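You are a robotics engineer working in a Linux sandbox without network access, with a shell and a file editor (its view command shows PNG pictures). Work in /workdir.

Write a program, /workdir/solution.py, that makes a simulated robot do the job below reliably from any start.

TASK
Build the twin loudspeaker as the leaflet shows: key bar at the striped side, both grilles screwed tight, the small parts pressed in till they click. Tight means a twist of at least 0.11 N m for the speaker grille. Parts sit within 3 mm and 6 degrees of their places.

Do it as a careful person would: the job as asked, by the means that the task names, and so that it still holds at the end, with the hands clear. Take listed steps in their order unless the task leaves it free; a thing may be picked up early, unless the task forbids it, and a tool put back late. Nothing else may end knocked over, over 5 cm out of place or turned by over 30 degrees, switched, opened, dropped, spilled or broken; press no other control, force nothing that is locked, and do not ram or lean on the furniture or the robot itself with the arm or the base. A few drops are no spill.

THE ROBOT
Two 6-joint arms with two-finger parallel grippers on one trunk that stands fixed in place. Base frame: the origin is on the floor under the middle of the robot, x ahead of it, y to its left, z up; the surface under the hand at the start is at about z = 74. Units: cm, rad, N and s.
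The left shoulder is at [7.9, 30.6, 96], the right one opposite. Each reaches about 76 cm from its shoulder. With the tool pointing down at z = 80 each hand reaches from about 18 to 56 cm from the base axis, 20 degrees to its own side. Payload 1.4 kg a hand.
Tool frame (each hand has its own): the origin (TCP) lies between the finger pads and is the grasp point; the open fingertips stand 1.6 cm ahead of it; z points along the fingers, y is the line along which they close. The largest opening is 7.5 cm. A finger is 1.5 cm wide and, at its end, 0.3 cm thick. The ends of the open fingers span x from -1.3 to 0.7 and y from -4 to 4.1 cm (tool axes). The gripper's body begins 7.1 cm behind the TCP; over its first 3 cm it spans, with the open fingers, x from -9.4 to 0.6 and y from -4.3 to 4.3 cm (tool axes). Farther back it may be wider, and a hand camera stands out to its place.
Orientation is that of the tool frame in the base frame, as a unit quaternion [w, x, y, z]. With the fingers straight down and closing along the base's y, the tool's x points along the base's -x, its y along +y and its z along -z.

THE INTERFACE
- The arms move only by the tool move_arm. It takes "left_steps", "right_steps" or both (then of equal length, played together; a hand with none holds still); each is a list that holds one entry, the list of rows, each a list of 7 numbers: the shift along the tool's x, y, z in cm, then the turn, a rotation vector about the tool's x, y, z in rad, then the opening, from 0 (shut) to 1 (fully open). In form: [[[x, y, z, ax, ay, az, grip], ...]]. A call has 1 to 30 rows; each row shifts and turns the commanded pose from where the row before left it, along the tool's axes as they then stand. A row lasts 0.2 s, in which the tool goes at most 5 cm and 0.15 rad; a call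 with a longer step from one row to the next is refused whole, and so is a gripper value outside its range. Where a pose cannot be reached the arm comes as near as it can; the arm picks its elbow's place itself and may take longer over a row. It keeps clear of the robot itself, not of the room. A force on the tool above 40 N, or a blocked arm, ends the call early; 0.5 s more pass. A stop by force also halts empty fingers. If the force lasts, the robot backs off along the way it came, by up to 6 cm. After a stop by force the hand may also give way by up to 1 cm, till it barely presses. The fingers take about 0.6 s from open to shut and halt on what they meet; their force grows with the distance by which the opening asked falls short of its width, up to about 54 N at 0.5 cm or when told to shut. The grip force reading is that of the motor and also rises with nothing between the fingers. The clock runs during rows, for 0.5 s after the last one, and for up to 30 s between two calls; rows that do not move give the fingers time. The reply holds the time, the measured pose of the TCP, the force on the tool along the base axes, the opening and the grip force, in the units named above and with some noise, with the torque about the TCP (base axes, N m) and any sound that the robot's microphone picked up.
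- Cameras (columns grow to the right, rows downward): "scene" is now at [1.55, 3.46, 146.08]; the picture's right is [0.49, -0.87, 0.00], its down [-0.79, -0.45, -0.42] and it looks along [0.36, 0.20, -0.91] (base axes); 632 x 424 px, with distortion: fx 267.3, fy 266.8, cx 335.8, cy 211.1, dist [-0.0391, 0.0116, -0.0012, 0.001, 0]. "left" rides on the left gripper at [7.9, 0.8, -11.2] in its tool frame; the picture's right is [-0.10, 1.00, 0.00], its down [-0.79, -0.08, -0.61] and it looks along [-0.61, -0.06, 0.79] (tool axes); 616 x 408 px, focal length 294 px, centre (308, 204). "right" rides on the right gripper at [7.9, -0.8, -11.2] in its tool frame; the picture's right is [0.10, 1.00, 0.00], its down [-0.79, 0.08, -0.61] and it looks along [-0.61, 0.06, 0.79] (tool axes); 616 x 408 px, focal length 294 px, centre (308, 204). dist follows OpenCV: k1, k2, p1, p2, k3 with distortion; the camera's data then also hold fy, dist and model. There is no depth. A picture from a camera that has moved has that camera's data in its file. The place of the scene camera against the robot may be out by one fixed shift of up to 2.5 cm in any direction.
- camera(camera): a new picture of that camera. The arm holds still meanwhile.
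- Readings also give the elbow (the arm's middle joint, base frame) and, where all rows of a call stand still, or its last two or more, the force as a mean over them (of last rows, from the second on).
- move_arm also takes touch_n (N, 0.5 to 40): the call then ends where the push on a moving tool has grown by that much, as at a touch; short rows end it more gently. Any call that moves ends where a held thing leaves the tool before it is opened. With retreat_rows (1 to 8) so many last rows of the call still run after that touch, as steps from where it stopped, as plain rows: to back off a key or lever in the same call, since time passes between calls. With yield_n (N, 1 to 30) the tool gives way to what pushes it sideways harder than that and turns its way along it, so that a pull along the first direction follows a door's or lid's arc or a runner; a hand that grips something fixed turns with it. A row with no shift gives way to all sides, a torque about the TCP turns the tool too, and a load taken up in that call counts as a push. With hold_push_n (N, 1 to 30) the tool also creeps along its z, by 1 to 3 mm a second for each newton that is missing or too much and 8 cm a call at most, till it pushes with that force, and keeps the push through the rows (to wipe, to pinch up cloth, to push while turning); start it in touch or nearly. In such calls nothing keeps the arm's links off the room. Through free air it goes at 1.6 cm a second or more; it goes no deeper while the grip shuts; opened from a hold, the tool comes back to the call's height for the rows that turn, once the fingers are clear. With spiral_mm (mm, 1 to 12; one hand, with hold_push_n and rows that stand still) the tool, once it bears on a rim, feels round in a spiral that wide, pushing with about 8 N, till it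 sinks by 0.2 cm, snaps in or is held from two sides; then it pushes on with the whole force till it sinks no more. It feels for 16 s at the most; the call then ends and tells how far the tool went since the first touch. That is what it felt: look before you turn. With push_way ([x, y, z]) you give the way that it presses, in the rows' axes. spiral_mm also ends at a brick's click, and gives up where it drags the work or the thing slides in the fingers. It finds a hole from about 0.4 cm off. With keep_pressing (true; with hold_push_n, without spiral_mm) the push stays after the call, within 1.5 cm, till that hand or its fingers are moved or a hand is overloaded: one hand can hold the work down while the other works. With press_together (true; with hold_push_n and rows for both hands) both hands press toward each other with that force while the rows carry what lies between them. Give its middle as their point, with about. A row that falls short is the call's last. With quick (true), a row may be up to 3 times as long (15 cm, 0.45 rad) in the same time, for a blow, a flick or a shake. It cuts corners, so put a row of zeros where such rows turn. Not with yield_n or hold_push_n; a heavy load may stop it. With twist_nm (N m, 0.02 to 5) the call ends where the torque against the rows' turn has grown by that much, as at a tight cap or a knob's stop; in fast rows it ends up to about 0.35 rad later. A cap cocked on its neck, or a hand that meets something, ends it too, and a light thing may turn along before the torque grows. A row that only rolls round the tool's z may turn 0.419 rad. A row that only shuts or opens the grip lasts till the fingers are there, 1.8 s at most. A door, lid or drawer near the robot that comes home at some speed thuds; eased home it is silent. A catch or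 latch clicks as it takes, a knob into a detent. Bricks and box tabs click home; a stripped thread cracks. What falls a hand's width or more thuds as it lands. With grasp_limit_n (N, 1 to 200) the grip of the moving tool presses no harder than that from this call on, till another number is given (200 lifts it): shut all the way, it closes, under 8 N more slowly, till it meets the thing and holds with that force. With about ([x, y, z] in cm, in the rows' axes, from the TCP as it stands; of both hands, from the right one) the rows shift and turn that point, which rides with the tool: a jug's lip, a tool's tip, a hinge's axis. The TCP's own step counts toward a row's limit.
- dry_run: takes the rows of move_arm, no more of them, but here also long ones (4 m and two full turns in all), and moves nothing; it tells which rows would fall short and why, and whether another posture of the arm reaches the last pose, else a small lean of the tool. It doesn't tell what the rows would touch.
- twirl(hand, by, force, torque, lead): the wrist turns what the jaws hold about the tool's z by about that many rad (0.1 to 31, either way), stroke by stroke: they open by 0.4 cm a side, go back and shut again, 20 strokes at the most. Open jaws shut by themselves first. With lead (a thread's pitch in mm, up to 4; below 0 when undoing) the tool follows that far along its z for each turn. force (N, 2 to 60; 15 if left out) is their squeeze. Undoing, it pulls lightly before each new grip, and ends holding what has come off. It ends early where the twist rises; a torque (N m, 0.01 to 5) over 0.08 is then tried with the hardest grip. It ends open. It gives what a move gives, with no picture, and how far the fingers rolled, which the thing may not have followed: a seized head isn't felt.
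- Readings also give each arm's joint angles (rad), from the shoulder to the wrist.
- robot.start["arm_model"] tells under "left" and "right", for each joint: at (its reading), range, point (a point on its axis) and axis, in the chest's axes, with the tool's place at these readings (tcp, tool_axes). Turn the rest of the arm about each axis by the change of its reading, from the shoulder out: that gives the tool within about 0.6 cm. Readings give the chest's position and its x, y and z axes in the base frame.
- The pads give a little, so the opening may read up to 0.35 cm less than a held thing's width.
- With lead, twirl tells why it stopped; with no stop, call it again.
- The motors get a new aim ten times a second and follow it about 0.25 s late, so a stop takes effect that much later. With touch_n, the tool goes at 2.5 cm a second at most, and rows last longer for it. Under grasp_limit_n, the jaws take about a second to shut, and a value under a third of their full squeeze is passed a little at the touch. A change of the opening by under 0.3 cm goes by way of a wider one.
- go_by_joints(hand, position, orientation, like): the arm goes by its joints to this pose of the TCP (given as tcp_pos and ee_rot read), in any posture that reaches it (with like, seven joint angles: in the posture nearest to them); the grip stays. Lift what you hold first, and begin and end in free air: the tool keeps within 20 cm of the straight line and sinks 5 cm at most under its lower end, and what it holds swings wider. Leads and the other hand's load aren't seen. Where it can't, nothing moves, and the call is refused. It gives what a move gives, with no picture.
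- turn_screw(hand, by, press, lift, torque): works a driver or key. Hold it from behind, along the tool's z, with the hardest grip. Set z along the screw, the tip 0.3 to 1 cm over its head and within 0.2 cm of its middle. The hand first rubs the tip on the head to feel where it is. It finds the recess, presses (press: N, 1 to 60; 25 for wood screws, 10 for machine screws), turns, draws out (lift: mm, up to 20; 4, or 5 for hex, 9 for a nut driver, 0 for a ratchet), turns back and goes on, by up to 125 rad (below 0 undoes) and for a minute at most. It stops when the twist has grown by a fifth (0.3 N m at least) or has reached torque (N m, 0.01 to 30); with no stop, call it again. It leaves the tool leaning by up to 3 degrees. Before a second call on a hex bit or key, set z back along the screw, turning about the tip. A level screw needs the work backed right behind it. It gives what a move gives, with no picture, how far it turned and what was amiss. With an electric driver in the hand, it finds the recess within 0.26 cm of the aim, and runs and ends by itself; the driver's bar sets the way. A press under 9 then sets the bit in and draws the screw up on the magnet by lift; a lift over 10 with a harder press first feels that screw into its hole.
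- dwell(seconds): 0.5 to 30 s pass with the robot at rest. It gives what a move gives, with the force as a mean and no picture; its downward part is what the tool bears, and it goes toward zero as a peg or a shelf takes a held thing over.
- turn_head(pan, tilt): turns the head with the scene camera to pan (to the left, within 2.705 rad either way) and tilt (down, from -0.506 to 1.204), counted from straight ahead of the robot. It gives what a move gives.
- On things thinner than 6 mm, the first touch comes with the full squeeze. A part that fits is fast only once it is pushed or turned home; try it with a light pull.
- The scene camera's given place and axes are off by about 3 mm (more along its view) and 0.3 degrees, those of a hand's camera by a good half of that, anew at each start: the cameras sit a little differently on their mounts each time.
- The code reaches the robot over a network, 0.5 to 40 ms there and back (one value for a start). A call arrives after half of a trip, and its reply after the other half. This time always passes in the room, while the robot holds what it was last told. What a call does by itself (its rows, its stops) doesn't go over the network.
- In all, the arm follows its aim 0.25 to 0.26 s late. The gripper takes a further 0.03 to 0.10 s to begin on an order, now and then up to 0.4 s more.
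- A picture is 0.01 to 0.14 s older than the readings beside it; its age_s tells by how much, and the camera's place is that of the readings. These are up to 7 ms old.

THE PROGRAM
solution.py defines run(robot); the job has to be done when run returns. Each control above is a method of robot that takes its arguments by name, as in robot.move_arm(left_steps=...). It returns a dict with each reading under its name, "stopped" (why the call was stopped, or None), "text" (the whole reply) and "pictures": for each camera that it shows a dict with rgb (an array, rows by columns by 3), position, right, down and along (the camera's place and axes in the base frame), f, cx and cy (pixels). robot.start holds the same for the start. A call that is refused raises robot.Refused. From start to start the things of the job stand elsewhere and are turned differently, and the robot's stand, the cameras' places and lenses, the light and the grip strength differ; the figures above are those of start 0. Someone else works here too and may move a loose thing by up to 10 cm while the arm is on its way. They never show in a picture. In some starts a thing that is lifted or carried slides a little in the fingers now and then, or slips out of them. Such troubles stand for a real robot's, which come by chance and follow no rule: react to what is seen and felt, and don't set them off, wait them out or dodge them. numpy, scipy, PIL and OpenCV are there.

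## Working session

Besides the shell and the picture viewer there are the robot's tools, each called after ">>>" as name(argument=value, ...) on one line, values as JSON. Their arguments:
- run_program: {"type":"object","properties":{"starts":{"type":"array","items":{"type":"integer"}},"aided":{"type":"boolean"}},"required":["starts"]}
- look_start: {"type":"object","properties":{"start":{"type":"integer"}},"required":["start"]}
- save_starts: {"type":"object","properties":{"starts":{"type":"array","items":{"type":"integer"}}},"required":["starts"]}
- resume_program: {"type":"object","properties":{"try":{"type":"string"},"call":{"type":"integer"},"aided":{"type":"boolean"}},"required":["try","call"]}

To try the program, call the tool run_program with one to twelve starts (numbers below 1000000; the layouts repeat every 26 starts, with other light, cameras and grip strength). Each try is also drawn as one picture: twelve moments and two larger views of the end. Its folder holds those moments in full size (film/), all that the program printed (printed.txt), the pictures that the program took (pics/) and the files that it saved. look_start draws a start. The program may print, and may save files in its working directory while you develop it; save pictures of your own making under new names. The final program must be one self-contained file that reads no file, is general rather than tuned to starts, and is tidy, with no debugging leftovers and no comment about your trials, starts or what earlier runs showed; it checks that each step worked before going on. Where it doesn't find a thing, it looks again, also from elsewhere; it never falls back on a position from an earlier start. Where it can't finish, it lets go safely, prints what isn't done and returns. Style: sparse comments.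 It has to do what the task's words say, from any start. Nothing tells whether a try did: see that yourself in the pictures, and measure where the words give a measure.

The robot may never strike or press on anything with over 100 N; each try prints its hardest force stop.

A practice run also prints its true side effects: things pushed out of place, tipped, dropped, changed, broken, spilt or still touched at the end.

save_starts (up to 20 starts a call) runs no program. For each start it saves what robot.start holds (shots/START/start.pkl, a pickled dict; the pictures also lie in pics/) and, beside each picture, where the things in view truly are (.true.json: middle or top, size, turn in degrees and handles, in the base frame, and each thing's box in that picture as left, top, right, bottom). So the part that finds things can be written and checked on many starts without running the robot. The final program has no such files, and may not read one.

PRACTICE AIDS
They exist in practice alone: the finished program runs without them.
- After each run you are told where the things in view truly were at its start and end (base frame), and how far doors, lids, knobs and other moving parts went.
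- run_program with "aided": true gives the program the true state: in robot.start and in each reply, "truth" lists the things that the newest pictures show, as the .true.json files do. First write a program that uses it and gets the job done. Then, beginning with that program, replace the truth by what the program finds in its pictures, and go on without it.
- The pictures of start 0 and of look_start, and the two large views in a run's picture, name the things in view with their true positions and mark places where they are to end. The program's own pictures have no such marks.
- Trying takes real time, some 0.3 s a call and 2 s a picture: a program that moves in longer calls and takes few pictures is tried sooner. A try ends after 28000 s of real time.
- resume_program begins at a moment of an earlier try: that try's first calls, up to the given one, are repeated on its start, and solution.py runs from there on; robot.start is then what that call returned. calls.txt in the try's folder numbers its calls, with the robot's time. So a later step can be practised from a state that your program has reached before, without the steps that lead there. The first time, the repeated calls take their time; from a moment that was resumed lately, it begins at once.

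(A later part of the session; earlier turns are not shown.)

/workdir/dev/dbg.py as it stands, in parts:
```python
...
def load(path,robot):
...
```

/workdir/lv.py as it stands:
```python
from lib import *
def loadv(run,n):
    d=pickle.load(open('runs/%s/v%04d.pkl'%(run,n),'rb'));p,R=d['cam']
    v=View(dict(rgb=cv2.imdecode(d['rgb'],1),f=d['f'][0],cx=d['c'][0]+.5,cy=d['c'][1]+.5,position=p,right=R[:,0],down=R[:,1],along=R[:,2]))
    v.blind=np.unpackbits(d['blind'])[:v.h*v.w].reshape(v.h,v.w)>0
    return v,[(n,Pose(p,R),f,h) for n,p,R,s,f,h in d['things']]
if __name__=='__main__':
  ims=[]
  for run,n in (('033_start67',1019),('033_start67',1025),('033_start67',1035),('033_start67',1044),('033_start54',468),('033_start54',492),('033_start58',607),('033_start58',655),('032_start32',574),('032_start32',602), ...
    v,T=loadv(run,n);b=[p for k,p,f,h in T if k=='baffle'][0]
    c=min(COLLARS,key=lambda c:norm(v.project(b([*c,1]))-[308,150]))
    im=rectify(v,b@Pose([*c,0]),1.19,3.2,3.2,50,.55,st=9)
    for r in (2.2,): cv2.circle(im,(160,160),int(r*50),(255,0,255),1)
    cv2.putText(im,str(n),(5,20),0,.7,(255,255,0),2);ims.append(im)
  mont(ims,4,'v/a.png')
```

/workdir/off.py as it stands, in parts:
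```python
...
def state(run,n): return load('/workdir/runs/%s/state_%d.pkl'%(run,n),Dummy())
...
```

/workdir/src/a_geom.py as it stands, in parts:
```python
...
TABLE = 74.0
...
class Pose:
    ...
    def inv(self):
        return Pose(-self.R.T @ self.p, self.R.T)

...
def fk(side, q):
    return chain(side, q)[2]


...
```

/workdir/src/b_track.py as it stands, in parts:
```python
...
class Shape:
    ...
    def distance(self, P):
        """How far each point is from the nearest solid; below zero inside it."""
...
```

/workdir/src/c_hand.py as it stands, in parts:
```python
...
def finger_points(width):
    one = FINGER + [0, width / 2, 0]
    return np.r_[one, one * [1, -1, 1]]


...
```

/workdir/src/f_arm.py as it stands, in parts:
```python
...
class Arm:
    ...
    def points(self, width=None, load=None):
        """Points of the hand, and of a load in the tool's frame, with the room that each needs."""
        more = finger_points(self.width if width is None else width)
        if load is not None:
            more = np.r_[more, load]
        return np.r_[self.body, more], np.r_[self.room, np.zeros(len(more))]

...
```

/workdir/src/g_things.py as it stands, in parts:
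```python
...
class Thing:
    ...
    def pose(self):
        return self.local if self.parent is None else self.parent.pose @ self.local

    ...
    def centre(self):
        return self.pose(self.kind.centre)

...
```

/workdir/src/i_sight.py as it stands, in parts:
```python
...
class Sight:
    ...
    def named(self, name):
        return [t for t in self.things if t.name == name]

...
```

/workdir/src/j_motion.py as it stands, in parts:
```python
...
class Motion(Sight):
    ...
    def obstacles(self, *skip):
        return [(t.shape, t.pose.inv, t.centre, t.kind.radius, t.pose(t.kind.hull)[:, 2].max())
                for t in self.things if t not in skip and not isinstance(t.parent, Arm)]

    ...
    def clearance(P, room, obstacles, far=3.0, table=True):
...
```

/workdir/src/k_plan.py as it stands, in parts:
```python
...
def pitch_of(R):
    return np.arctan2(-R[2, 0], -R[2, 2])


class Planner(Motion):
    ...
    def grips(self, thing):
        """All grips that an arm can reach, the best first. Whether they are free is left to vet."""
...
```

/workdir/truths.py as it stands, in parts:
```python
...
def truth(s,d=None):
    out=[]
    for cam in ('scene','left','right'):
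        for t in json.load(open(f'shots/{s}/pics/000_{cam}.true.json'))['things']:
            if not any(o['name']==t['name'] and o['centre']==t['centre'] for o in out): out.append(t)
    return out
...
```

```bash
cd /workdir && cat src/m_*.py; cat dev/t2.py dev/t3.py dev/dbg.py
```

```text
# ---------------------------------------------------------------- the job

FLOOR = 0.57


class Job(Handler):
    plan = ()

    def seats(self):
        """The leaflet's steps, one after the other."""
        case = self.named("case")[0]
        board, baffle = Seat("amplifier", case, (4.8, -1.4, 0.92), 0.76, 0.06), Seat("baffle", case, (0, 0, DECK), 0.6, 0.11)
        out = [Seat("pad", case, (x, 3.8, FLOOR), 0.9, 0.2) for x in (-5, 5)]
        out += [Seat("battery", case, (-4.8, -1.4, FLOOR), 0.8, 0.18), board,
                Seat("radio", board, (*SOCKET, 0.3), 0.53, 0.04, (1.38, 0)), baffle]
        out += [Seat("rivet", baffle, (*p, 0.55 - 1.355), 1.305, 0.06, (1.98, 0)) for p in POSTS]
        out += [Seat("driver", baffle, (*c, 0.5 - 2.31), 0.42, 0.11) for c in COLLARS]
        out += [Seat("grille", baffle, (*c, 0.92), 0.15, 0.1, thread=0.3) for c in COLLARS]
        out += [Seat("tube", baffle, (0, -0.5, 0.5 - 2.8), 2.8, 0.05, (3.4, 1.85)),
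                Seat("tweeter", baffle, (0, 3.3, 0.5 - 1.11), 1.11, 0.05, (1.73, 1.85))]
        return out + [Seat(name, baffle, (KEYS[name], -3.8, 1.4 - 0.82), 0.82, 0.06, (2.15 if name == "knob" else 1.55, 0))
                      for name in ("knob", "yellow", "white", "red")]

    def missing(self, names=KINDS):
        return [name for name in names if name != "leaflet" and len(self.named(name)) < KINDS[name].count]

    def sweep_table(self, names, least):
        """Look where the least has been seen so far, till nothing is missing or that is no longer worth it."""
        reach = np.min([norm(CELLS[:, :2] - shoulder(side)[:2]) for side in SIDES], 0)
        free, eyes = (self.inland(CELLS) > 1) & (reach < 79), []
        for t in self.things:
            if t.name in LARGE:
                Q = t.pose.inv(CELLS)[:, :2]
                free &= ((Q < t.kind.hull.min(0)[:2] - 1) | (Q > t.kind.hull.max(0)[:2] + 1)).any(1)
        cells = CELLS[free]
        apart = norm(cells[:, None] - cells)
        while self.missing(names) and len(eyes) < 24:
            worth = self.unseen[free] * (2 + np.exp(-(apart / 9) ** 2) @ self.unseen[free]) ** 0.5
            if worth.max() < least:
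                return
            point = cells[np.argmax(worth - (0.01 * norm(cells - eyes[-1]) if eyes else 0))]
            say("search", self.missing(names), point, "%.2f" % worth.max())
            view = self.look_at(point, 26, eyes)
            self.unseen[norm(CELLS - point) < 5] *= 0.4
            if view:
                eyes.append(view.cam.p)
                self.scan(view, 42)
                self.inspect()

    def doubt_surplus(self):
        for t in self.things:
            t.sure &= t.parent is not None or t.name in LARGE or len(self.named(t.name)) <= t.kind.count
        self.inspect(17)

    def search(self, names, spot=None, least=0.25):
        """Look in ever more places till none of these kinds is missing."""
        if spot is not None:
            self.unseen = np.maximum(self.unseen, 0.15 + np.exp(-(norm(CELLS - spot) / 11) ** 2))
            self.sweep_table(names, 1.2)
        for pan in (0, 0.55, -0.55):
            if self.missing(names):
                self.survey(pan)
                self.inspect()
        self.doubt_surplus()
        self.sweep_table(names, least)

    def refind(self, thing):
        """Find a large thing again after it has moved."""
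        for pan in (0, 0.4, -0.4):
            for arm in self.arms:
                self.park(arm)
            self.robot.turn_head(pan=pan, tilt=1.0)
            thing.attach(None)
            thing.put(flat(*thing.pose.p[:2], thing.pose.yaw), 5.0, 0.3)
            if self.observe(self.head.view(), thing, 0.35).good:
                thing.stir(0.3, 0.02)
                view = self.look_at(thing.centre, 30, thing=thing)
                if view and self.observe(view, thing).good:
                    break
        thing.astray = False

    def put_away(self, arm):
        """Set down what the hand holds on a free spot."""
        thing, obstacles = arm.held, self.obstacles()
        arm.hold.tool = thing.local.inv
        for R in thing.kind.rests:
            for _, spot, yaw in self.spots(thing, [arm])[:30]:
                for turn in np.arange(6) * PI / 3 if yaw is None else (yaw,):
                    place = self.placing(arm.hold, thing.kind, thing.kind.resting(*spot, rz(turn) @ R), obstacles)
                    if place:
                        return self.set_down(arm, place)
        raise Trouble("no place to put the %s down" % thing.name)

    def recover(self, lost):
        """Get the hands free, and find out where a thing has got to."""
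        for arm in self.arms:
            if arm in self.unparked:
                self.rise(arm, 3)
            if arm.held:
                self.put_away(arm)
        if lost in self.things and lost.parent is not None:
            try:
                return self.locate(lost)
            except Lost as error:
                if error.args[0] is not lost:
                    raise
        if lost is not None and lost.name in LARGE:
            self.refind(lost)
        elif lost in self.things:
            self.forget(lost)
            self.search([lost.name], lost.centre)

    def attempt(self, step, *details):
        lost, failed = [], False
        for _ in range(8):
            try:
                while failed:
                    self.recover(lost[-1] if lost else None)
                    lost = lost[:-1]
                    failed = bool(lost)
                for thing in [t for t in self.things if t.astray and t.parent is None]:
                    self.refind(thing)
                return step(*details)
            except Lost as error:
                print("Looking for the %s again." % error.args[0].name)
                say(traceback.format_exc(-2), self.robot.n)
                lost, failed = lost + [error.args[0]] * (error.args[0] not in lost), True
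            except Trouble as error:
                if "nowhere" in str(error): raise
                print("Trying again: %s." % error)
                say(traceback.format_exc(-2), self.robot.n)
                failed = True
        raise Trouble("a step keeps failing")

    def shift(self, thing, grip, place):
        if grip is None:
            raise Trouble("no way to move the %s" % thing.name)
        say("shift", thing, grip.arm.side, "pitch %.0f" % np.degrees(pitch_of(thing.pose.R @ grip.tool.R)), place.pose.p, "tilt %.0f" % np.degrees(place.pose.tilt))
        self.pick(thing, grip)
        self.set_down(grip.arm, place)

    def bring_case(self):
        case = self.named("case")[0]
        here, inside = case.local, [seat for seat in self.plan if seat.on is case and self.named(seat.name)]
        for cost, pose, blocking in self.bench_spots(case)[:60]:
            case.local = pose
            handy = all(self.accessible(seat, self.obstacles(*self.named(seat.name), *blocking)) for seat in inside)
            case.local = here
            if not handy:
                continue
            if pose is here:
                return
            if self.choose(case, pose, obstacles=self.obstacles(case, *blocking))[1]:
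                say("case to", pose.p, np.degrees(pose.yaw), blocking, "cost %.1f" % cost)
                for thing in blocking:
                    self.shift(thing, *self.staging(thing, None, pose)[1:])
                return self.shift(case, *self.choose(case, pose)[1:])
        raise Trouble("no place for the case")

    def make_room(self, thing):
        """Have another look at a part that can't be gripped and at its neighbours, and move the nearest one away."""
        def neighbours():
            return sorted((t for t in self.things if t.name in SMALL and t.parent is None and norm(t.centre - spot) < 10),
                          key=lambda t: norm(t.centre - spot) - t.kind.radius)

        spot, count = thing.centre, len(neighbours())
        for t in neighbours():
            t.sure = False
        self.inspect(19)
        if len(neighbours()) == count:
            for t in neighbours():
                grip, place = self.staging(t)[1:]
                if grip:
                    return self.shift(t, grip, place)

    def fetch(self, seat):
        """Pick up a part for a seat, by way of other spots if it is far off or lies badly. Tells the hand and the place."""
        for moves in range(4):
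            for again in range(2):
                if all(t.fitted for t in self.named(seat.name)):
                    self.unseen = np.maximum(self.unseen, 0.4 * again)
                    self.search([seat.name])
            loose = [t for t in self.named(seat.name) if not t.fitted]
            loose = [t for t in loose if t.parent is not None] or loose
            if not loose:
                raise Trouble("the %s is nowhere to be seen" % seat.name)
            cost, grip, place, thing = min([(*self.choose(t, seat.pose, seat.short, lean=seat.lean), t) for t in loose], key=lambda p: p[0])
            if cost > 3.5 + moves:
                detour = min([(*self.staging(t, seat), t) for t in loose], key=lambda p: p[0])
                if detour[0] + 1.5 < cost:
                    self.shift(detour[3], *detour[1:3])
                    continue
                if grip is None:
                    self.make_room(thing)
                    continue
            say("fit", thing, grip.arm.side, "pitch %.0f" % np.degrees(pitch_of(thing.pose.R @ grip.tool.R)), "cost %.1f short %.1f" % (cost, place.short))
            local = seat.host.pose.inv @ place.pose
            self.pick(thing, grip)
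            place.pose = seat.host.pose @ local
            return grip.arm, place
        raise Trouble("no way to fit the " + seat.name)

    def fit(self, seat):
        begun = [t for t in self.named(seat.name) if t.parent is seat.host and not t.fitted
                 and (t.turned > 0 if seat.thread else t.clicked or self.in_line(t, 0.6 * seat.depth * bool(seat.press)))]
        if begun:
            arm, thing = None, begun[0]
        else:
            arm, place = self.fetch(seat)
            thing = arm.held
            self.insert(arm, place, seat)
        self.make_fast(arm, thing, seat)
        thing.local = thing.home.shifted(-seat.thread * UP)
        self.belief.reset(thing.at, [0.6 * seat.play, 0.6 * seat.play, 0.03, 0.003, 0.003, 0.6 * seat.play / thing.kind.radius])
        thing.fitted, seat.thing = True, thing

    def get_bearings(self):
        """Find the large things and calibrate the arms on them. Tells whether they stood still meanwhile."""
        for pan in (0, 0.4, -0.4):
            if self.missing(LARGE):
                self.survey(pan)
        if not self.named("case") or not self.named("baffle"):
            return False
        large = [t for t in self.things if t.name in ("case", "baffle", "rack")]
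        x, y = np.mean([t.centre[:2] for t in large], 0)
        self.robot.turn_head(pan=float(np.arctan2(y, x)), tilt=1.0)
        before = self.head.view()
        where, good = self.taken(before, large, 2), all(self.calibrate(arm, 6) for arm in self.arms[::-1])
        for thing in large:
            eyes = []
            while good and thing.kind.period > PI and not thing.sure:
                view = len(eyes) < 5 and self.look_at(thing.centre, 25, eyes, thing)
                good = bool(view)
                if view:
                    eyes.append(view.cam.p)
                    self.see_large(view)
        for arm in self.arms:
            self.park(arm)
        change = cv2.blur(self.head.view().soft - before.soft, (3, 3))[where]
        say("bearings", good, (np.abs(change - np.median(change, 0)).max(1) > 20).sum(), self.robot.n)
        return good and (np.abs(change - np.median(change, 0)).max(1) > 20).sum() < 40

    def get_ready(self):
        for arm in self.arms:
            arm.find_fingers(arm.view(self.robot.start["pictures"][arm.side]))
        blank = self.belief.x.copy(), self.belief.P.copy()
        for _ in range(4):
            self.belief.restart(*blank)
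            if self.get_bearings():
                break
        else:
            raise Trouble("the case and the baffle can't be made out")
        self.inspect()
        self.search(SMALL, least=1.9)
        self.plan = self.seats()

    def build(self):
        self.get_ready()
        self.attempt(self.bring_case)
        for seat in self.plan:
            self.attempt(self.fit, seat)

    def finish(self):
        for arm in self.arms:
            try:
                if arm.held:
                    self.rise(arm, 3)
                    self.put_away(arm)
                self.park(arm)
            except (Trouble, Lost, self.robot.Refused) as error:
                print("The %s hand isn't clear: %s." % (arm.side, error))


def run(robot):
    job = Job(robot)
    try:
        job.build()
    except (Trouble, Lost, robot.Refused) as error:
        print("Stopped: %s." % error)
    job.finish()
    undone = [seat.name for seat in job.plan if seat.thing is None] if job.plan else ["all parts"]
    print("Not fitted: %s." % ", ".join(undone) if undone else "The loudspeaker is built.")
class Cap(Exception): pass
def run(robot):
    robot=Spy(robot);W=Job(robot)
    _f=globals()['flush']
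    def capped():
        _f()
        if time.time()-T0>2350 and not getattr(W,'capped',0): W.capped=1;raise Cap()
    globals()['flush']=capped
    try:
        W.get_ready();print(W.things)
        print({k:len(W.named(k))-K.count for k,K in KINDS.items() if len(W.named(k))!=K.count},[(t,round(np.degrees(t.pose.tilt))) for t in W.things if t.pose.tilt>.1]);save(W,'inspected')
        W.attempt(W.bring_case);save(W,'case')
        for seat in W.plan:
            try: W.attempt(W.fit,seat);save(W,seat.name)
            except Trouble:
                traceback.print_exc();save(W,'failed '+seat.name)
                if seat.name in('amplifier','baffle'): raise
                W.recover(None)
        W.finish();save(W,'end')
    except Exception: traceback.print_exc();save(W,'failed')
    flush()
def run(robot):
    robot=Spy(robot);W=load('/workdir/runs/033_start67/state_332.pkl',robot)
    try:
        for _ in range(4): W.arms[0].view()
        seat=W.plan[5]
        arm,place=W.fetch(seat);thing=arm.held;host=seat.host
        thing.home=local=host.pose.inv@place.pose
        W.enter(arm,place,seat,local);save(W,'laid')
        for err in ([.15,.15,0,0,0,0],[-.15,-.15,0,0,0,0],[0,0,0,0,0,.012],[0,0,0,0,0,-.012],[.1,-.1,.1,0,0,.008],[-.1,.1,-.1,0,0,-.008]):
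            W.look_held(arm,host);off=(host.pose.inv@thing.pose).minus(local);print('SEEN',off[:3]*10,np.degrees(off[3:]),'case',host.pose.p,np.degrees(host.pose.yaw))
            W.move_to(arm,(host.pose@local@thing.local.inv).shifted(1.5*UP),.25)
            print('ERR',err)
            try: W.lay_in(arm,host,local.nudged(np.array(err)))
            except Trouble as e: print('TROUBLE',e)
        arm.bear(3,thing.local.p);W.let_go(arm,place.opening,host);thing.shape=SEATED_BAFFLE
        W.check_seated(arm,thing,seat);save(W,'end')
    except Exception: traceback.print_exc();save(W,'failed')
    flush()

import pickle,time,traceback,os
np.set_printoptions(precision=2,suppress=True,linewidth=190)
say=print
NAME={'push rivet':'rivet','speaker grille':'grille','speaker driver':'driver','bass tube':'tube','radio module':'radio','amplifier board':'amplifier','tweeter':'tweeter','red button':'red','yellow button':'yellow','white button':'white','damping pad':'pad','battery pack':'battery','speaker case':'case','baffle plate':'baffle','volume knob':'knob'}
class Spy:
    def __init__(s,robot,n=0): s.r=robot;s.n=n;s.start=robot.start;s.Refused=robot.Refused;s.log=[];s.truth=robot.start.get('truth',[]);s.W=None
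    def __getattr__(s,k):
        f=getattr(s.r,k)
        def g(**kw):
            flush();s.n+=1;r=f(**kw)
            if 'truth' in r: s.truth=r['truth']
            if k!='camera':
                lines=[l for l in r['text'].split('\n') if l.strip() and not l.startswith(('clock','left_','right_','chest','head pan','truth','stops so far')) and 'joints allow' not in l]
                if lines: print('  #%d'%s.n,k,' | '.join(lines)[:400])
                s.log.append((s.n,k,{a:b for a,b in kw.items() if 'steps' not in a},{a:b for a,b in r.items() if a not in('pictures','text','truth')}))
            return r
        return g
    def __getstate__(s): return {'n':s.n}
    def __setstate__(s,d): s.__dict__.update(d)
VIEWS=[];AIMS=[]
_view=Arm.view
def _v(self,pic=None):
    flush();v=_view(self,pic);VIEWS.append((self.robot.n,v,self.belief));return v
Arm.view=_v
_play=Arm.play
def _p(self,path,*a,**k):
    flush();ok=_play(self,path,*a,**k);AIMS.append((self.robot.n,self.side,ok,self.aim.copy(),self.q.copy(),self.bias.copy(),self.force.copy(),np.array(self.reply[self.side+'_ft_torque'])));return ok
Arm.play=_p
_rs=Arm.resync
def _r(self,q):
    a=self.q.copy();_rs(self,q);AIMS.append((self.robot.n,self.side,2,self.aim.copy(),self.q.copy(),self.bias.copy(),self.force.copy(),np.array(self.reply[self.side+'_ft_torque'])))
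Arm.resync=_r
def flush():
    while VIEWS:
        n,v,B=VIEWS.pop();k=1.5
        pickle.dump(dict(cam=(v.cam.p,v.cam.R),blind=np.packbits(v.blind),rgb=cv2.imencode('.png',v.rgb)[1],f=v.f,c=v.c,dist=v.dist,side=getattr(v.owner,'side','head'),
            things=[(t.name,t.pose.p,t.pose.R,t.sure,t.fitted,isinstance(t.parent,Arm)) for t in B.things]),open('v%04d.pkl'%n,'wb'))
        im=cv2.resize((255*(v.rgb/255.)**.75).astype(np.uint8),None,fx=k,fy=k,interpolation=cv2.INTER_CUBIC)
        for t in B.things:
            if t.name=='leaflet' or norm(t.centre-v.cam.p)>42: continue
            for u in v.outline(t.shape,t.pose,[(o.shape,o.pose,-.012) for o in B.things if o is not t and o.name in('case','baffle') and norm(o.centre-t.centre)<25])[1][::2]:
                cv2.circle(im,tuple(np.rint(((u+.5)*k-.5)*8).astype(int)),5,(255,0,255) if t.sure else (255,140,0),-1,cv2.LINE_AA,3)
        im=im[:450][::-1,::-1].copy();cv2.putText(im,str(n),(5,20),0,.7,(255,255,0),2)
        cv2.imwrite('o%04d.jpg'%n,im[...,::-1],[1,88])
def compare(W,truth,names=None):
    out=[]
    for t in truth:
        n=NAME.get(t['name'],t['name']);c=[u for u in W.things if u.name==n]
        if names and n not in names: continue
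        if not c: out.append(n+' none');continue
        def mid(u): H=u.kind.hull;return u.pose((H.min(0)+H.max(0))/2)
        u=min(c,key=lambda u:norm(mid(u)-t['centre']));per=u.kind.period
        out.append('%s %s%s'%(n[:4],np.round((mid(u)-t['centre'])*10).astype(int),' %.0f'%np.degrees(wrap(u.pose.yaw-np.radians(t['yaw']),per)) if per else ''))
    return '; '.join(out)
import io
class Pk(pickle.Pickler):
    def persistent_id(s,o):
        if isinstance(o,Spy): return ('robot',)
        if isinstance(o,Kind): return ('kind',[k for k in KINDS if KINDS[k] is o][0])
        if isinstance(o,Shape): return ('seated',[k for k in SEATED if SEATED[k] is o][0]) if any(o is s for s in SEATED.values()) else ('shape',[k for k in KINDS if KINDS[k].shape is o][0])
        if isinstance(o,type) and o.__name__ in globals() and globals()[o.__name__] is o and o.__module__ not in('scipy.spatial.transform._rotation',): return ('class',o.__name__)
        if isinstance(o,dict) and 'pictures' in o: return ('reply',{k:v for k,v in o.items() if k not in('pictures','truth')})
def load(path,robot):
    class Up(pickle.Unpickler):
        def persistent_load(s,p):
            return robot if p[0]=='robot' else KINDS[p[1]] if p[0]=='kind' else SEATED[(p+('baffle',))[1]] if p[0]=='seated' else KINDS[p[1]].shape if p[0]=='shape' else globals()[p[1]] if p[0]=='class' else p[1]
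    robot.n=int(path.split('_')[-1][:-4]);W=Up(open(path,'rb')).load()
    if int(path.split('runs/')[1][:3])<35:
        for a in W.arms: a.told=[]
    for a in W.arms: a.__dict__.setdefault('adrift',False);a.__dict__.setdefault('hold',None);a.__dict__.setdefault('clicks',0);a.__dict__.setdefault('drag',np.zeros(6))
    W.__dict__.setdefault('failed_grips',[])
    for t in W.things:
        for k,v in dict(lead=0.,home=t.local,turned=0.,twists=[]).items(): t.__dict__.setdefault(k,v)
    for t in W.things: t.__dict__.setdefault('clicked',False);t.__dict__.setdefault('astray',False)
    W.__dict__.setdefault('unseen',np.full(len(CELLS),.2));W.arms[0].body,W.arms[0].room=body_points('left');W.arms[1].body,W.arms[1].room=body_points('right')
    return W
def save(W,tag):
    flush();r=W.robot
    pickle.dump(AIMS,open('aims.pkl','wb'));Pk(open('state_%d.pkl'%r.n,'wb')).dump(W);print('== state',tag,'after call',r.n,'real %.0f s, cpu %.0f'%(time.time()-T0,time.process_time()))
T0=time.time()
```

```bash
cd /workdir && ls runs | tr '\n' ' '; echo; cat an.sh lg.sh off.py; grep -n -i "left the tool\|leaves the tool\|slipped\|no longer\|thud" runs/*/printed.txt | cut -c1-260 | head -60
```

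```text
002_start1 004_start16 005_start0 006_start0 007_start19 008_start20 008_start25 009_start0 010_start0 011_start0 012_start1 013_start2 013_start8 014_start0 014_start1 014_start10 014_start11 014_start2 014_start3 014_start4 014_start5 014_start6 014_start7 014_start8 014_start9 015_start2 015_start4 016_start1 016_start2 016_start3 016_start8 017_start2 018_start2 019_start2 020_start2 021_start2 022_start2 023_start2 024_start2 025_start2 026_start2 027_start2 028_start2 029_start2 030_start0 030_start14 030_start5 030_start7 031_start5 032_start28 032_start32 032_start41 032_start42 033_start42 033_start54 033_start58 033_start67 034_start67 035_start67 036_start27 036_start30 036_start35 036_start39 
#!/bin/bash
# anomalies of runs
for r in "$@"; do echo "=== $r"; W=${W:-150} ./lg.sh $r | grep -v 'heard: snap' | grep 'Trying\|Looking\|blocked\|SLID\|#\|searches\|failed\|Trouble\|Error\|bearings\|^{\|state end\|locate' | cut -c1-${W:-150}; done
#!/bin/bash
# lg.sh run [from to]: compact log
grep -v '^  File\|^    [a-z~^]\|^Traceback\|^<run_path>\|^     *[~^]' runs/$1/printed.txt | sed 's/match //g; s/ of / /g; s/array//g; s/  */ /g; s/999999999*//g; s/\[ /[/g' | awk '/^search/{n++; if(n>3) next} !/^search/{if(n>3) print "   (+" n-3 " searches)"; n=0} {print}' | cut -c1-${W:-170} | sed -n "${2:-1},${3:-9999}p"
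from lv import *
exec(open('dev/dbg.py').read())
class Dummy:
    n=0;Refused=Exception
def state(run,n): return load('/workdir/runs/%s/state_%d.pkl'%(run,n),Dummy())
class Still:
    def place_camera(s,v): pass
def wview(W,run,n):
    v,T=loadv(run,n);v.owner=W.arms[0] if pickle.load(open('runs/%s/v%04d.pkl'%(run,n),'rb'))['side']=='left' else W.arms[1]
    W.mask_robot=lambda view:None
    return v,T
import json
def pic(run,name):
    d=json.load(open('runs/%s/pics/%s.json'%(run,name)));d['rgb']=cv2.imread('runs/%s/pics/%s.png'%(run,name))[...,::-1];return d
rawview=_view;Arm.view=_view
runs/036_start27/printed.txt:232:  #772 move_arm stopped in row 8 (right hand): the held thing left the tool; the commanded pose is now the measured one
runs/036_start27/printed.txt:250:  #801 move_arm stopped in row 8 (right hand): the held thing left the tool; the commanded pose is now the measured one
```

```bash
cd /workdir && grep -c SLID runs/03*/printed.txt; grep -n "SLID\|heard: [^s]\|stopped in row" runs/03*/printed.txt | cut -c1-230 | head -70; W=200 ./lg.sh 036_start27 | sed -n 215,262p
```

```text
runs/030_start0/printed.txt:1
runs/030_start14/printed.txt:1
runs/030_start5/printed.txt:0
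runs/030_start7/printed.txt:2
runs/031_start5/printed.txt:0
runs/032_start28/printed.txt:0
runs/032_start32/printed.txt:3
runs/032_start41/printed.txt:2
runs/032_start42/printed.txt:0
runs/033_start42/printed.txt:1
runs/033_start54/printed.txt:1
runs/033_start58/printed.txt:1
runs/033_start67/printed.txt:1
runs/034_start67/printed.txt:2
runs/035_start67/printed.txt:0
runs/036_start27/printed.txt:2
runs/036_start30/printed.txt:0
runs/036_start35/printed.txt:0
runs/036_start39/printed.txt:2
runs/030_start0/printed.txt:302:   hosts [match 0.68 of 295] [1]   SLID match 0.62 of 62   held match 0.77 of 64 7 [1.36 0.02 2.32] [ 9.01  7.28 81.85] 773
runs/030_start14/printed.txt:32:   hosts [match 0.77 of 361] [3]   SLID match 0.19 of 24   held match 0.63 of 44 12 [0.26 0.   1.26] [  7.97  -4.2  -58.44] 144
runs/030_start7/printed.txt:167:   hosts [match 0.80 of 251, match 0.50 of 264] [0, 6]   SLID match 0.59 of 129   held match 0.83 of 135 7 [0.26 0.01 2.17] [  22.26    4.04 -157.05] 562
runs/030_start7/printed.txt:274:   hosts [match 0.82 of 229, match 0.01 of 187] [7, 0]   SLID match 0.53 of 136   held match 0.80 of 134 1 [-0.05 -0.01  2.43] [ -13.22   -0.42 -157.56] 884
runs/032_start32/printed.txt:16:   SLID match 0.48 of 268   held match 0.70 of 272 1 [0.74 5.66 4.48] [ -0.1    0.33 165.67] 116
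runs/032_start32/printed.txt:32:   hosts [match 0.77 of 317] [2]   SLID match 0.17 of 68   held match 0.85 of 60 9 [0.39 0.01 1.75] [ -2.18  -0.23 -14.07] 169
runs/032_start32/printed.txt:120:   hosts [match 0.90 of 162, match 0.85 of 205] [1, 0]   SLID match 0.47 of 48   held match 0.83 of 46 1 [0.48 0.03 2.68] [  2.96   3.82 114.9 ] 410
runs/032_start32/printed.txt:163:  #547 move_arm heard: pop
runs/032_start41/printed.txt:47:   SLID match 0.52 of 63   held match 0.77 of 52 4 [ 1.9  -0.02  2.17] [ 9.35 10.32 90.  ] 219
runs/032_start41/printed.txt:48:  #229 move_arm stopped in row 7 (left hand): the force on the tool passed its limit at 52 N (the readings are from after the stop); the commanded pose is now the measured one
runs/032_start41/printed.txt:88:   hosts [match 0.74 of 254, match 0.44 of 192] [3, 1]   SLID match 0.45 of 113   held match 0.69 of 120 1 [0.22 0.01 2.43] [ 5.58 -5.92 84.25] 355
runs/033_start42/printed.txt:25:   hosts [match 0.77 of 495] [3]   SLID match 0.15 of 70   held match 0.92 of 65 6 [0.34 0.01 2.28] [ -2.22   0.36 -28.47] 158
runs/033_start54/printed.txt:110:   hosts [match 0.75 of 141, match 0.77 of 290] [1, 1]   SLID match 0.21 of 76   held match 0.74 of 56 4 [1.04 0.01 2.73] [-0.03 -0.85 32.33] 383
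runs/033_start58/printed.txt:112:   hosts [match 0.82 of 181, match 0.78 of 237] [0, 0]   SLID match 0.48 of 51   held match 0.69 of 47 1 [0.57 0.02 2.54] [ 0.28 -0.56 80.23] 407
runs/033_start67/printed.txt:31:   SLID match 0.23 of 60   held match 0.78 of 51 4 [ 1.44 -0.01  2.01] [  6.32  12.64 119.14] 164
runs/034_start67/printed.txt:56:   hosts [match 0.77 of 65] [0]   SLID match 0.50 of 566   held match 0.66 of 571 1 [ 2.71 -3.8   2.74] [ 0.25 -1.77 10.65] 427
runs/034_start67/printed.txt:74:   hosts [match 0.76 of 45] [1]   SLID match 0.52 of 573   held match 0.68 of 571 1 [ 2.76 -3.8   2.66] [2.39 0.37 9.53] 454
runs/036_start27/printed.txt:8:   SLID match 0.11 of 657   held match 0.80 of 668 31 [0.64 3.73 3.15] [ -4.42   2.59 -88.4 ] 122
runs/036_start27/printed.txt:36:   SLID match 0.40 of 36   held match 0.68 of 37 3 [ 0.66 -0.    1.83] [   2.78    0.77 -150.22] 201
runs/036_start27/printed.txt:232:  #772 move_arm stopped in row 8 (right hand): the held thing left the tool; the commanded pose is now the measured one
runs/036_start27/printed.txt:250:  #801 move_arm stopped in row 8 (right hand): the held thing left the tool; the commanded pose is now the measured one
runs/036_start30/printed.txt:286:  #1052 move_arm heard: pop
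runs/036_start39/printed.txt:306:   SLID match 0.28 of 53   held match 0.64 of 48 3 [ 0.64 -0.01  2.58] [ 0.22 -0.64 57.93] 809
runs/036_start39/printed.txt:409:   hosts [match 0.84 of 248, match 0.82 of 283] [1, 1]   SLID match 0.58 of 81   held match 0.75 of 80 4 [0.62 0.02 4.61] [ 2.16  3.45 41.38] 1004
 set down [-0.89 0.52 0.01] [0.18 0.15 -0.08]
fit driver at 42.1, -54.1 right pitch 10 cost 0.4 short 0.3
 grip miss [-0.44 -0.62 1.18] width 4.28 4.4 22.4 770
 #772 move_arm stopped in row 8 (right hand): the held thing left the tool; the commanded pose is now the measured one
Looking for the driver again.
 772
search ['driver'] [66. 0. 74.8] 5.23
search ['driver'] [36. 39. 74.8] 4.58
search ['driver'] [78. 33. 74.8] 4.26
   (+3 searches)
fit driver at 42.4, -52.5 right pitch 10 cost 0.4 short 0.3
 grip miss [-1.33 -0.48 -0.3 ] width 4.31 4.4 22.3 799
 #801 move_arm stopped in row 8 (right hand): the held thing left the tool; the commanded pose is now the measured one
Looking for the driver again.
 801
search ['driver'] [48. -42. 74.8] 3.54
shift driver at 38.3, -52.2 right pitch 10 [32. -4. 77.] tilt 180
 grip miss [1.13 0.74 1.05] width 4.29 4.4 21.9 813
 held 0.64 116 1 [-0.12 0.02 -1.16] [138.11 114.97 -1.7 ] 817
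 set down [-0.65 0.64 -0.84] [-0.06 0.14 0.06]
shift driver at 31.9, -3.9 left pitch 10 [48. 32. 77.] tilt 180
 grip miss [-0.45 -0.11 0.69] width 4.29 4.4 22.2 834
 held 0.74 111 0 [-0.26 -0. -1.24] [-68.56 -166.41 -0.46] 838
 set down [0.24 0.52 -0.25] [0.08 -0.24 -0.03]
shift driver at 48.1, 32.1 left pitch 10 [42. 40. 77.] tilt 180
 grip miss [-0.63 0.12 -0.26] width 4.24 4.4 22.2 852
 held 0.75 113 0 [-0.22 0. -1.14] [-50.51 -172.58 0.09] 856
 set down [-0.26 -0.32 0.12] [0.02 0.14 -0.01]
shift driver at 42.1, 40.0 left pitch 10 [48. 32. 77.] tilt 180
 grip miss [0.96 -0.12 0.5 ] width 4.25 4.4 21.5 870
 held 0.74 111 0 [-0.23 0.01 -1.23] [-68.72 -166.1 0.27] 874
 set down [-1.39 -0.45 -0.64] [-0.08 0.4 0.22]
Trying again: no way to fit the driver.
 881
shift driver at 47.9, 31.9 left pitch 10 [40. 38. 77.] tilt 180
 grip miss [-0.46 0.13 -0.28] width 4.26 4.4 20.9 889
 held 0.74 110 0 [-0.28 0.01 -1.25] [-53.74 -171.2 0.4 ] 893
 set down [-0.23 -2.27 -0.11] [-0.06 0.43 -0.23]
shift driver at 40.0, 37.8 left pitch 10 [48. 32. 77.] tilt 180
 grip miss [-0.62 0.12 0.85] width 4.27 4.4 20.7 907
 held 0.74 111 0 [-0.16 0.01 -1.25] [-68.56 -166.06 0.26] 911
 set down [-2.16 -0.38 -0.2 ] [-0.04 0.47 -0.11]
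shift driver at 47.8, 32.0 left pitch 10 [40. 38. 77.] tilt 180
 grip miss [1.13 0.38 0.72] width 4.27 4.4 20.1 925
 held 0.75 108 0 [-0.33 0.01 -1.24] [53.64 171.65 0.17] 929
 set down [-0.03 -0.5 -0.23] [0.02 0.15 -0.01]
shift driver at 40.1, 37.9 left pitch 10 [48. 32. 77.] tilt 180
 grip miss [-0.04 -0.03 0.69] width 4.27 4.4 22.1 945
```

```bash
cd /workdir && sed -n 226,256p runs/036_start27/printed.txt | cut -c1-220; sed -n 764,803p runs/036_start27/calls.txt | cut -c1-220; cat > q11.py <<'E'
from off import *
A=pickle.load(open('runs/036_start27/aims.pkl','rb'))
for a in A:
    if 766<=a[0]<=774 or 796<=a[0]<=803: print(a[0],a[1],a[2],fk(a[1],a[4]).p,a[6])
E
python q11.py
```

```text
shift driver at 71.7, -43.5 right pitch 46 [ 42. -54.  74.] tilt 0
  grip miss [ 0.87 -0.21 -0.44]  width 4.28 of 4.4 22.5 749
   held match 0.68 of 110 0 [ 2.15 -0.01  3.33] [  0.15   1.43 -22.13] 753
  set down [-0.89  0.52  0.01] [ 0.18  0.15 -0.08]
fit driver at 42.1, -54.1 right pitch 10 cost 0.4 short 0.3
  grip miss [-0.44 -0.62  1.18]  width 4.28 of 4.4 22.4 770
  #772 move_arm stopped in row 8 (right hand): the held thing left the tool; the commanded pose is now the measured one
Looking for the driver again.
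Traceback (most recent call last):
  File "solution.py", line 1019, in <genexpr>
    if not all(self.send(rows[i:i + 30], **options) for i in range(0, len(rows), 30)):
               ~~~~~~~~~^^^^^^^^^^^^^^^^^^^^^^^^^^^
  File "solution.py", line 995, in send
    raise Lost(self.unload(None))
<run_path>.Lost: driver at 48.3, -44.4
 772
search ['driver'] [66.   0.  74.8] 5.23
search ['driver'] [36.  39.  74.8] 4.58
search ['driver'] [78.  33.  74.8] 4.26
search ['driver'] [45.  18.  74.8] 3.52
search ['driver'] [75.  54.  74.8] 3.52
search ['driver'] [ 48.  -45.   74.8] 3.48
fit driver at 42.4, -52.5 right pitch 10 cost 0.4 short 0.3
  grip miss [-1.33 -0.48 -0.3 ]  width 4.31 of 4.4 22.3 799
  #801 move_arm stopped in row 8 (right hand): the held thing left the tool; the commanded pose is now the measured one
Looking for the driver again.
Traceback (most recent call last):
  File "solution.py", line 1019, in <genexpr>
    if not all(self.send(rows[i:i + 30], **options) for i in range(0, len(rows), 30)):
               ~~~~~~~~~^^^^^^^^^^^^^^^^^^^^^^^^^^^
  File "solution.py", line 995, in send
764 1124.0 s go_by_joints
765 1124.0 s camera
766 1125.1 s move_arm
767 1125.8 s move_arm
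768 1126.7 s move_arm
769 1126.7 s camera
770 1129.5 s move_arm
771 1131.3 s move_arm
772 1133.3 s move_arm
773 1134.4 s move_arm
774 1137.5 s move_arm
775 1137.6 s camera
776 1145.4 s move_arm
777 1146.1 s move_arm
778 1148.9 s move_arm
779 1148.9 s camera
780 1155.0 s move_arm
781 1155.0 s camera
782 1161.3 s move_arm
783 1161.3 s camera
784 1164.9 s move_arm
785 1165.0 s camera
786 1174.1 s move_arm
787 1174.8 s go_by_joints
788 1181.4 s move_arm
789 1187.9 s move_arm
790 1191.2 s move_arm
791 1191.3 s camera
792 1193.2 s move_arm
793 1194.0 s go_by_joints
794 1194.0 s camera
795 1195.0 s move_arm
796 1195.8 s move_arm
797 1196.5 s move_arm
798 1196.5 s camera
799 1199.6 s move_arm
800 1201.3 s move_arm
801 1203.5 s move_arm
802 1204.6 s move_arm
803 1205.8 s move_arm
766 right True [ 41.55 -54.25  78.59] [-2.7  1.   2.3]
767 right True [ 41.43 -54.22  78.07] [-4.9  3.4  1.8]
768 right True [ 41.64 -54.43  78.18] [ 6.2 -4.  -1.6]
771 right True [ 41.42 -54.27  79.04] [ 1.2 -1.5 -2.1]
773 right True [ 47.91 -44.64  86.83] [ 5.4 -1.7 -1.9]
774 right True [57.48 -5.03 83.72] [4.  1.8 0.7]
796 right True [ 41.93 -52.73  78.15] [-1.1  0.4  1.6]
797 right True [ 42.03 -52.91  78.21] [-0.4  0.7 -0.3]
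800 right True [ 41.9  -52.94  79.3 ] [ 7.5 -5.2 -2.1]
802 right True [ 48.66 -42.01  86.68] [-4.6  1.3 -2.9]
803 right True [ 43.39 -41.55  87.06] [ 8.  -0.8  0.4]
```

```bash
cd /workdir && cat sub.py lib.py lv.py q2.py seen.py p1.py; cp -r src src_036
```

```text
def sub(path, a, b, n=1):
    import glob
    path=glob.glob('/workdir/src/'+path+'*')[0] if '/' not in path else path
    s=open(path).read()
    assert s.count(a)>=1, (path, a)
    assert n==0 or s.count(a)==n, (path, a, s.count(a))
    open(path,'w').write(s.replace(a,b))
import glob,pickle,time,sys
for _f in sorted(glob.glob('/workdir/src/*.py')): exec(compile(open(_f).read(),_f,'exec'))
from mont import mont
from grid import grid
np.set_printoptions(precision=2,suppress=True,linewidth=170)
def draw(view,items,k=2,box=None,gam=.7,flip=True):
    im=cv2.resize((255*(view.rgb/255.)**gam).astype(np.uint8),None,fx=k,fy=k,interpolation=cv2.INTER_CUBIC)
    for it in items:
        P,uv,n,w,cue=view.outline(*it)
        for u in uv: cv2.circle(im,tuple(np.rint(((u+.5)*k-.5)*8).astype(int)),6,(255,60,0),-1,cv2.LINE_AA,3)
    if box is not None:
        x0,y0,x1,y1=[int(max(0,b)*k) for b in box];im=im[y0:y1,x0:x1]
    return im[::-1,::-1].copy() if flip else im
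def rectify(view,pose,z,hx,hy,k=60,gam=.7,st=1):
    xs=np.arange(-hx,hx,1/k);ys=np.arange(hy,-hy,-1/k)
    X,Y=np.meshgrid(xs,ys);uv=view.project(pose(np.stack([X,Y,np.full_like(X,z)],-1)))
    im=cv2.remap((255*(view.rgb/255.)**gam).astype(np.uint8),uv.astype(np.float32),None,cv2.INTER_CUBIC)
    for x in np.arange(-int(hx),hx,st):
        for y in np.arange(-int(hy),hy,st):
            cv2.circle(im,(int(round((x+hx)*k)),int(round((hy-y)*k))),2 if x*y==0 else 1,(255,0,0),-1)
    return im
def bundle(make,th,views,poses,free,reaches=(4,3,2,2,1.5,1.5),psig=(1,1,1,.1,.1,.1),tsig=.2,others=None):
    th=dict(th);th0=dict(th);poses=list(poses);p0=list(poses);m=len(free)
    for reach in reaches:
        S=make(**th);D=[make(**{**th,k:th[k]+1e-5}) for k in free]
        N=m+6*len(views);H=np.zeros((N,N));b=np.zeros(N);rs=[]
        for i,(v,pose) in enumerate(zip(views,poses)):
            eye=pose.inv(v.cam.p);PA=S.edges(eye)[0]
            P,uv,n,w,cue=v.outline(S,pose,others[i] if others else ())
            from scipy.spatial import cKDTree
            idx=cKDTree(PA).query(P)[1]
            d,g=v.snap(uv,n,cue,reach);X=pose(P)
            dn=np.stack([((v.project(X+e*.01)-uv)*n).sum(1)*100 for e in np.eye(3)],1)
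            J=np.zeros((len(P),N));J[:,m+6*i:m+6*i+6]=np.c_[dn,np.cross(X-pose.p,dn)]
            for j,Sd in enumerate(D):
                Pd=Sd.edges(eye)[0]
                if len(Pd)==len(PA): J[:,j]=((((Pd-PA)[idx]*1e5)@pose.R.T)*dn).sum(1)
            k=w*g*g/(g*g+25)/(1+(d/max(.5*reach,.6))**2)**2/.25
            H+=J.T@(J*k[:,None]);b+=J.T@(k*d);rs.append((w*g*g/(g*g+4)*np.exp(-(d/.9)**2)).sum()/w.sum())
            I=prior_info(psig);H[m+6*i:m+6*i+6,m+6*i:m+6*i+6]+=I;b[m+6*i:m+6*i+6]+=I@p0[i].minus(pose)
        for j,k in enumerate(free): H[j,j]+=1/tsig**2;b[j]+=(th0[k]-th[k])/tsig**2
        x=np.linalg.solve(H,b)
        for j,k in enumerate(free): th[k]+=x[j]
        poses=[p.nudged(x[m+6*i:m+6*i+6]) for i,p in enumerate(poses)]
    sd=np.sqrt(np.diag(np.linalg.inv(H)))
    print('match',np.array(rs));print(', '.join(f'{k}={th[k]:.3f}({sd[j]:.3f})' for j,k in enumerate(free)))
    return th,poses
def hview(r,side,w=7.5):
    v=View(r['pictures'][side]);v.blind=gripper_mask(v,cam_mount(side),w);return v
from lib import *
def loadv(run,n):
    d=pickle.load(open('runs/%s/v%04d.pkl'%(run,n),'rb'));p,R=d['cam']
    v=View(dict(rgb=cv2.imdecode(d['rgb'],1),f=d['f'][0],cx=d['c'][0]+.5,cy=d['c'][1]+.5,position=p,right=R[:,0],down=R[:,1],along=R[:,2]))
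    v.blind=np.unpackbits(d['blind'])[:v.h*v.w].reshape(v.h,v.w)>0
    return v,[(n,Pose(p,R),f,h) for n,p,R,s,f,h in d['things']]
if __name__=='__main__':
  ims=[]
  for run,n in (('033_start67',1019),('033_start67',1025),('033_start67',1035),('033_start67',1044),('033_start54',468),('033_start54',492),('033_start58',607),('033_start58',655),('032_start32',574),('032_start32',602),('032_start32',606),('032_start32',610)):
    v,T=loadv(run,n);b=[p for k,p,f,h in T if k=='baffle'][0]
    c=min(COLLARS,key=lambda c:norm(v.project(b([*c,1]))-[308,150]))
    im=rectify(v,b@Pose([*c,0]),1.19,3.2,3.2,50,.55,st=9)
    for r in (2.2,): cv2.circle(im,(160,160),int(r*50),(255,0,255),1)
    cv2.putText(im,str(n),(5,20),0,.7,(255,255,0),2);ims.append(im)
  mont(ims,4,'v/a.png')
from off import *
def look(run,st,ns,P):
    W=state(run,st)
    for n in ns:
        v,T=wview(W,run,n)
        known=[t for t in W.things if t.name in LARGE or norm(t.centre-P)>5]
        G=W.find_small(v,known,40)
        print(n,[(g.name,g.pose.p[:2].round(1),round(np.degrees(g.pose.tilt)),'m%.2f sh%.2f sc%.0f sup%.0f seen%.1f'%(g.match,g.share,g.score,g.support,g.seen)) for g in G if norm(g.pose.p-P)<5])
if __name__=='__main__':
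    look('036_start30',161,[65,71,82,91,100,153],np.array([70.7,-18.4,75]))
    for k,K in KINDS.items(): print(k,K.centre,[np.degrees(rotv(R)).round() for R in K.rests[1:]])
# seen.py run x y z [a b]: crops of all views that show a point
from off import *
import os,re
run=sys.argv[1];P=np.array([float(a) for a in sys.argv[2:5]]);lo,hi=(int(sys.argv[5]),int(sys.argv[6])) if len(sys.argv)>5 else (0,9999)
ns=[int(f[1:5]) for f in sorted(os.listdir('runs/'+run)) if re.match(r'v\d+.pkl',f)]
ims=[]
for n in [n for n in ns if lo<=n<=hi]:
    v,T=loadv(run,n);Q=v.cam.inv(P)
    if Q[2]>5 and norm(Q)<float(os.environ.get('FAR',45)) and v.clear(v.project(P),3):
        u,w=v.project(P);h=max(int(4*294/Q[2]),20)
        im=cv2.getRectSubPix((255*(v.rgb/255.)**.75).astype(np.uint8),(2*h,2*h),(u,w))[::-1,::-1]
        im=cv2.resize(im,(240,240),interpolation=cv2.INTER_CUBIC)
        for k,p,f,hd in T:
            if k!='leaflet' and norm(p.p-P)<7:
                for x in v.outline(KINDS[k].shape,p)[1][::2]: cv2.circle(im,tuple(np.rint((120-(x-[u,w])*120/h)*8).astype(int)),5,(255,0,255),-1,cv2.LINE_AA,3)
        cv2.putText(im,'%d d%.0f'%(n,norm(Q)),(5,20),0,.6,(255,255,0),2);ims.append(im)
print(len(ims));k=max(1,-(-len(ims)//24));mont(ims[::k],6,'v/a.png')
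from sv import *
from col2 import NAME
from truths import truth
import re
class Fake:
    n=0
    def __init__(s,L):
        s.start=L[0][1]
        for _,r in L: r.setdefault('text','')
def world(s):
    L=log(s if s<12 else 0);W=Job(Fake(L));r=[r for tag,r in L if tag=='scene'][2]
    for a in W.arms: a.note(L[2][1])
    v=W.head.view(r['pictures']['scene']);W.find_table(v)
    if s<12:
        W.find_leaflet(v);W.find_large(v)
        for g in W.find_small(v,W.things,200,False): W.note_down(v,g.name,g.pose,.3)
    else:
        for t in truth(s):
            n=NAME.get(t['name']) or {'volume knob':'knob'}.get(t['name'],'rack')
            W.add(n,flat(*t['centre'][:2],np.radians(t['yaw'])),.1)
    return W
def pick(W,t,g): W._t=t;g.arm.held=t;g.arm.hold=g;g.arm._g=g;print('      askew %.0f back %.1f open %.1f cost %.1f'%(np.degrees(norm(rotv(g.askew.R))),norm((g.point-t.kind.grips[0][0])[:2]),g.opening,g.cost)) if g.strain>2.5 else 0
def set_down(W,a,p): W._t.local=p.pose;a.held=None
Job.make_fast=lambda *a:None
def insert(W,a,p,seat):
    t=W._t;t.parent=seat.host;t.local=t.home=seat.host.pose.inv@p.pose;a.held=None
    print('     %.1fs'%(time.time()-T[0])) if time.time()-T[0]>3 else 0;T[0]=time.time()
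Job.pick,Job.set_down,Job.insert=pick,set_down,insert
import lib
Job.fit.__globals__['say']=lambda *a,**k: print(*a) if a[0]!='fit' or float(a[-1].split()[1])>3 else 0
T=[0]
if __name__=='__main__':
  np.set_printoptions(precision=1,suppress=True)
  for s in map(int,sys.argv[1:]):
    W=world(s);print('=====',s,W.named('case'),np.degrees(W.named('case')[0].pose.yaw).round());T[0]=time.time()
    W.plan=W.seats()
    try: W.bring_case()
    except Trouble as e: print('TROUBLE',e);continue
    T[0]=time.time()
    for seat in W.plan:
        if any(not t.fitted for t in W.named(seat.name)) and seat.host:
            try: W.fit(seat)
            except Trouble as e: print('TROUBLE',seat.name,e)
```

```bash
cd /workdir && cat > q12.py <<'E'
from off import *
W=state('036_start35',702)
d=[t for t in W.named('driver') if not t.fitted];print(d)
t=max(d,key=lambda t:t.centre[0])
obs=W.obstacles(t);others=[u for u in W.things if u is not t and not isinstance(u.parent,Arm)]
for g in W.grips(t):
    tool=t.pose@g.onset
    pts,room=g.arm.points(g.width+1.2);P=tool(pts)
    low=(P[:,2]-room);k=low.argmin()
    bl=[(u.name,round(W.clearance(P,room,[o],1.5,False),2)) for u,o in zip(others,obs) if W.clearance(P,room,[o],1.5,False)<0.3]
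    print(g.arm.side,'%.1f'%g.cost,'pitch %.0f'%np.degrees(pitch_of(tool.R)),'low %.2f'%(low.min()-TABLE),pts[k],bl,'self %.2f'%t.shape.distance(t.pose.inv(tool(finger_points(g.width+1.2)))).min(), 'tcp',tool.p)
E
python q12.py
```

```text
[driver at 77.2, -8.8]
right 4.6 pitch 65 low -0.79 [ 10.42   0.18 -12.39] [] self 0.62 tcp [75.83 -9.19 77.45]
right 5.0 pitch 65 low -0.79 [ 10.42   0.18 -12.39] [] self 0.63 tcp [75.68 -9.24 77.45]
right 5.4 pitch 64 low -0.79 [ 10.18  -2.21 -12.39] [] self 0.65 tcp [75.98 -9.16 77.45]
right 5.4 pitch 64 low -0.63 [ 10.42   0.18 -12.39] [] self 0.65 tcp [75.97 -9.14 77.45]
right 5.8 pitch 64 low -0.79 [ 10.18  -2.21 -12.39] [] self 0.63 tcp [75.82 -9.19 77.45]
right 5.8 pitch 64 low -0.63 [ 10.42   0.18 -12.39] [] self 0.63 tcp [75.83 -9.2  77.45]
right 6.2 pitch 64 low -0.79 [ 10.18  -2.21 -12.39] [] self 0.62 tcp [75.67 -9.22 77.45]
right 6.2 pitch 64 low -0.63 [ 10.42   0.18 -12.39] [] self 0.62 tcp [75.68 -9.25 77.45]
right 6.5 pitch 63 low -0.63 [ 10.18  -2.21 -12.39] [] self 0.60 tcp [75.98 -9.17 77.44]
right 6.5 pitch 63 low -0.11 [ 10.42   0.18 -12.39] [] self 0.60 tcp [75.97 -9.13 77.44]
right 6.9 pitch 63 low -0.62 [ 10.18  -2.21 -12.39] [] self 0.58 tcp [75.82 -9.19 77.45]
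right 6.9 pitch 63 low -0.11 [ 10.42   0.18 -12.39] [] self 0.58 tcp [75.83 -9.2  77.45]
right 7.3 pitch 63 low -0.62 [ 10.18  -2.21 -12.39] [] self 0.57 tcp [75.67 -9.21 77.45]
right 7.3 pitch 63 low -0.10 [ 10.42   0.18 -12.39] [] self 0.57 tcp [75.69 -9.27 77.45]
```

```bash
cd /workdir && cat truths.py; ls shots | tr '\n' ' '; cat > q13.py <<'E'
from truths import truth
import numpy as np,os
for s in sorted(int(x) for x in os.listdir('shots')):
    try: T=truth(s)
    except Exception as e: print(s,e);continue
    L=sorted([(min(np.hypot(t['centre'][0]-6,t['centre'][1]-y) for y in(30,-30)),t['name']) for t in T])[::-1]
    print(s,s%26,len(T),['%s %.1f'%(n,d) for d,n in L if d>62])
E
python q13.py
```

```text
import json,numpy as np
def truth(s,d=None):
    out=[]
    for cam in ('scene','left','right'):
        for t in json.load(open(f'shots/{s}/pics/000_{cam}.true.json'))['things']:
            if not any(o['name']==t['name'] and o['centre']==t['centre'] for o in out): out.append(t)
    return out
if __name__=='__main__':
  for s in range(26):
    T=truth(s)
    far=sorted([(round(min(np.hypot(t['centre'][0]-6,t['centre'][1]-y) for y in (30,-30))),t['name'].split()[-1]) for t in T])[::-1][:3]
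    c=[t for t in T if t['name']=='speaker case']
    print(s,len(T),c and (c[0]['centre'][:2],c[0]['yaw']),[(t['name'],t['tilt'],t['centre'][2]) for t in T if t.get('tilt',0)>2 ],far)
  print(set(t['name'] for s in range(26) for t in truth(s)))
0 1 10 11 12 13 14 15 16 17 18 19 2 20 21 22 23 24 25 3 4 5 6 7 8 9 0 0 16 ['damping pad 63.0']
1 1 16 ['speaker driver 67.0', 'speaker case 62.2']
2 2 16 []
3 3 16 ['speaker grille 67.0', 'amplifier board 65.2', 'push rivet 62.2']
4 4 16 ['radio module 72.4', 'battery pack 68.4', 'tweeter 65.7', 'push rivet 62.8']
5 5 16 ['speaker driver 65.8', 'red button 65.0', 'push rivet 62.1']
6 6 16 ['radio module 62.0']
7 7 16 []
8 8 16 []
9 9 16 ['speaker driver 74.3', 'tweeter 66.2', 'damping pad 65.3', 'battery pack 64.8']
10 10 16 ['radio module 67.0', 'tweeter 65.3']
11 11 16 ['speaker driver 68.5', 'push rivet 66.8', 'speaker driver 62.8']
12 12 16 ['radio module 71.8']
13 13 16 ['speaker driver 72.3']
14 14 16 []
15 15 16 ['damping pad 64.3']
16 16 16 ['push rivet 64.2', 'push rivet 64.1']
17 17 16 ['tweeter 64.5', 'speaker driver 63.3']
18 18 16 ['damping pad 72.3', 'bass tube 64.3', 'tweeter 64.1']
19 19 16 ['speaker driver 67.9', 'battery pack 62.8']
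20 20 16 []
21 21 16 ['bass tube 62.6']
22 22 16 ['push rivet 71.5', 'damping pad 69.2', 'radio module 65.5', 'amplifier board 64.8']
23 23 16 ['push rivet 64.3']
24 24 16 ['push rivet 66.6', 'battery pack 63.0', 'push rivet 62.4']
25 25 16 ['damping pad 73.6']
```

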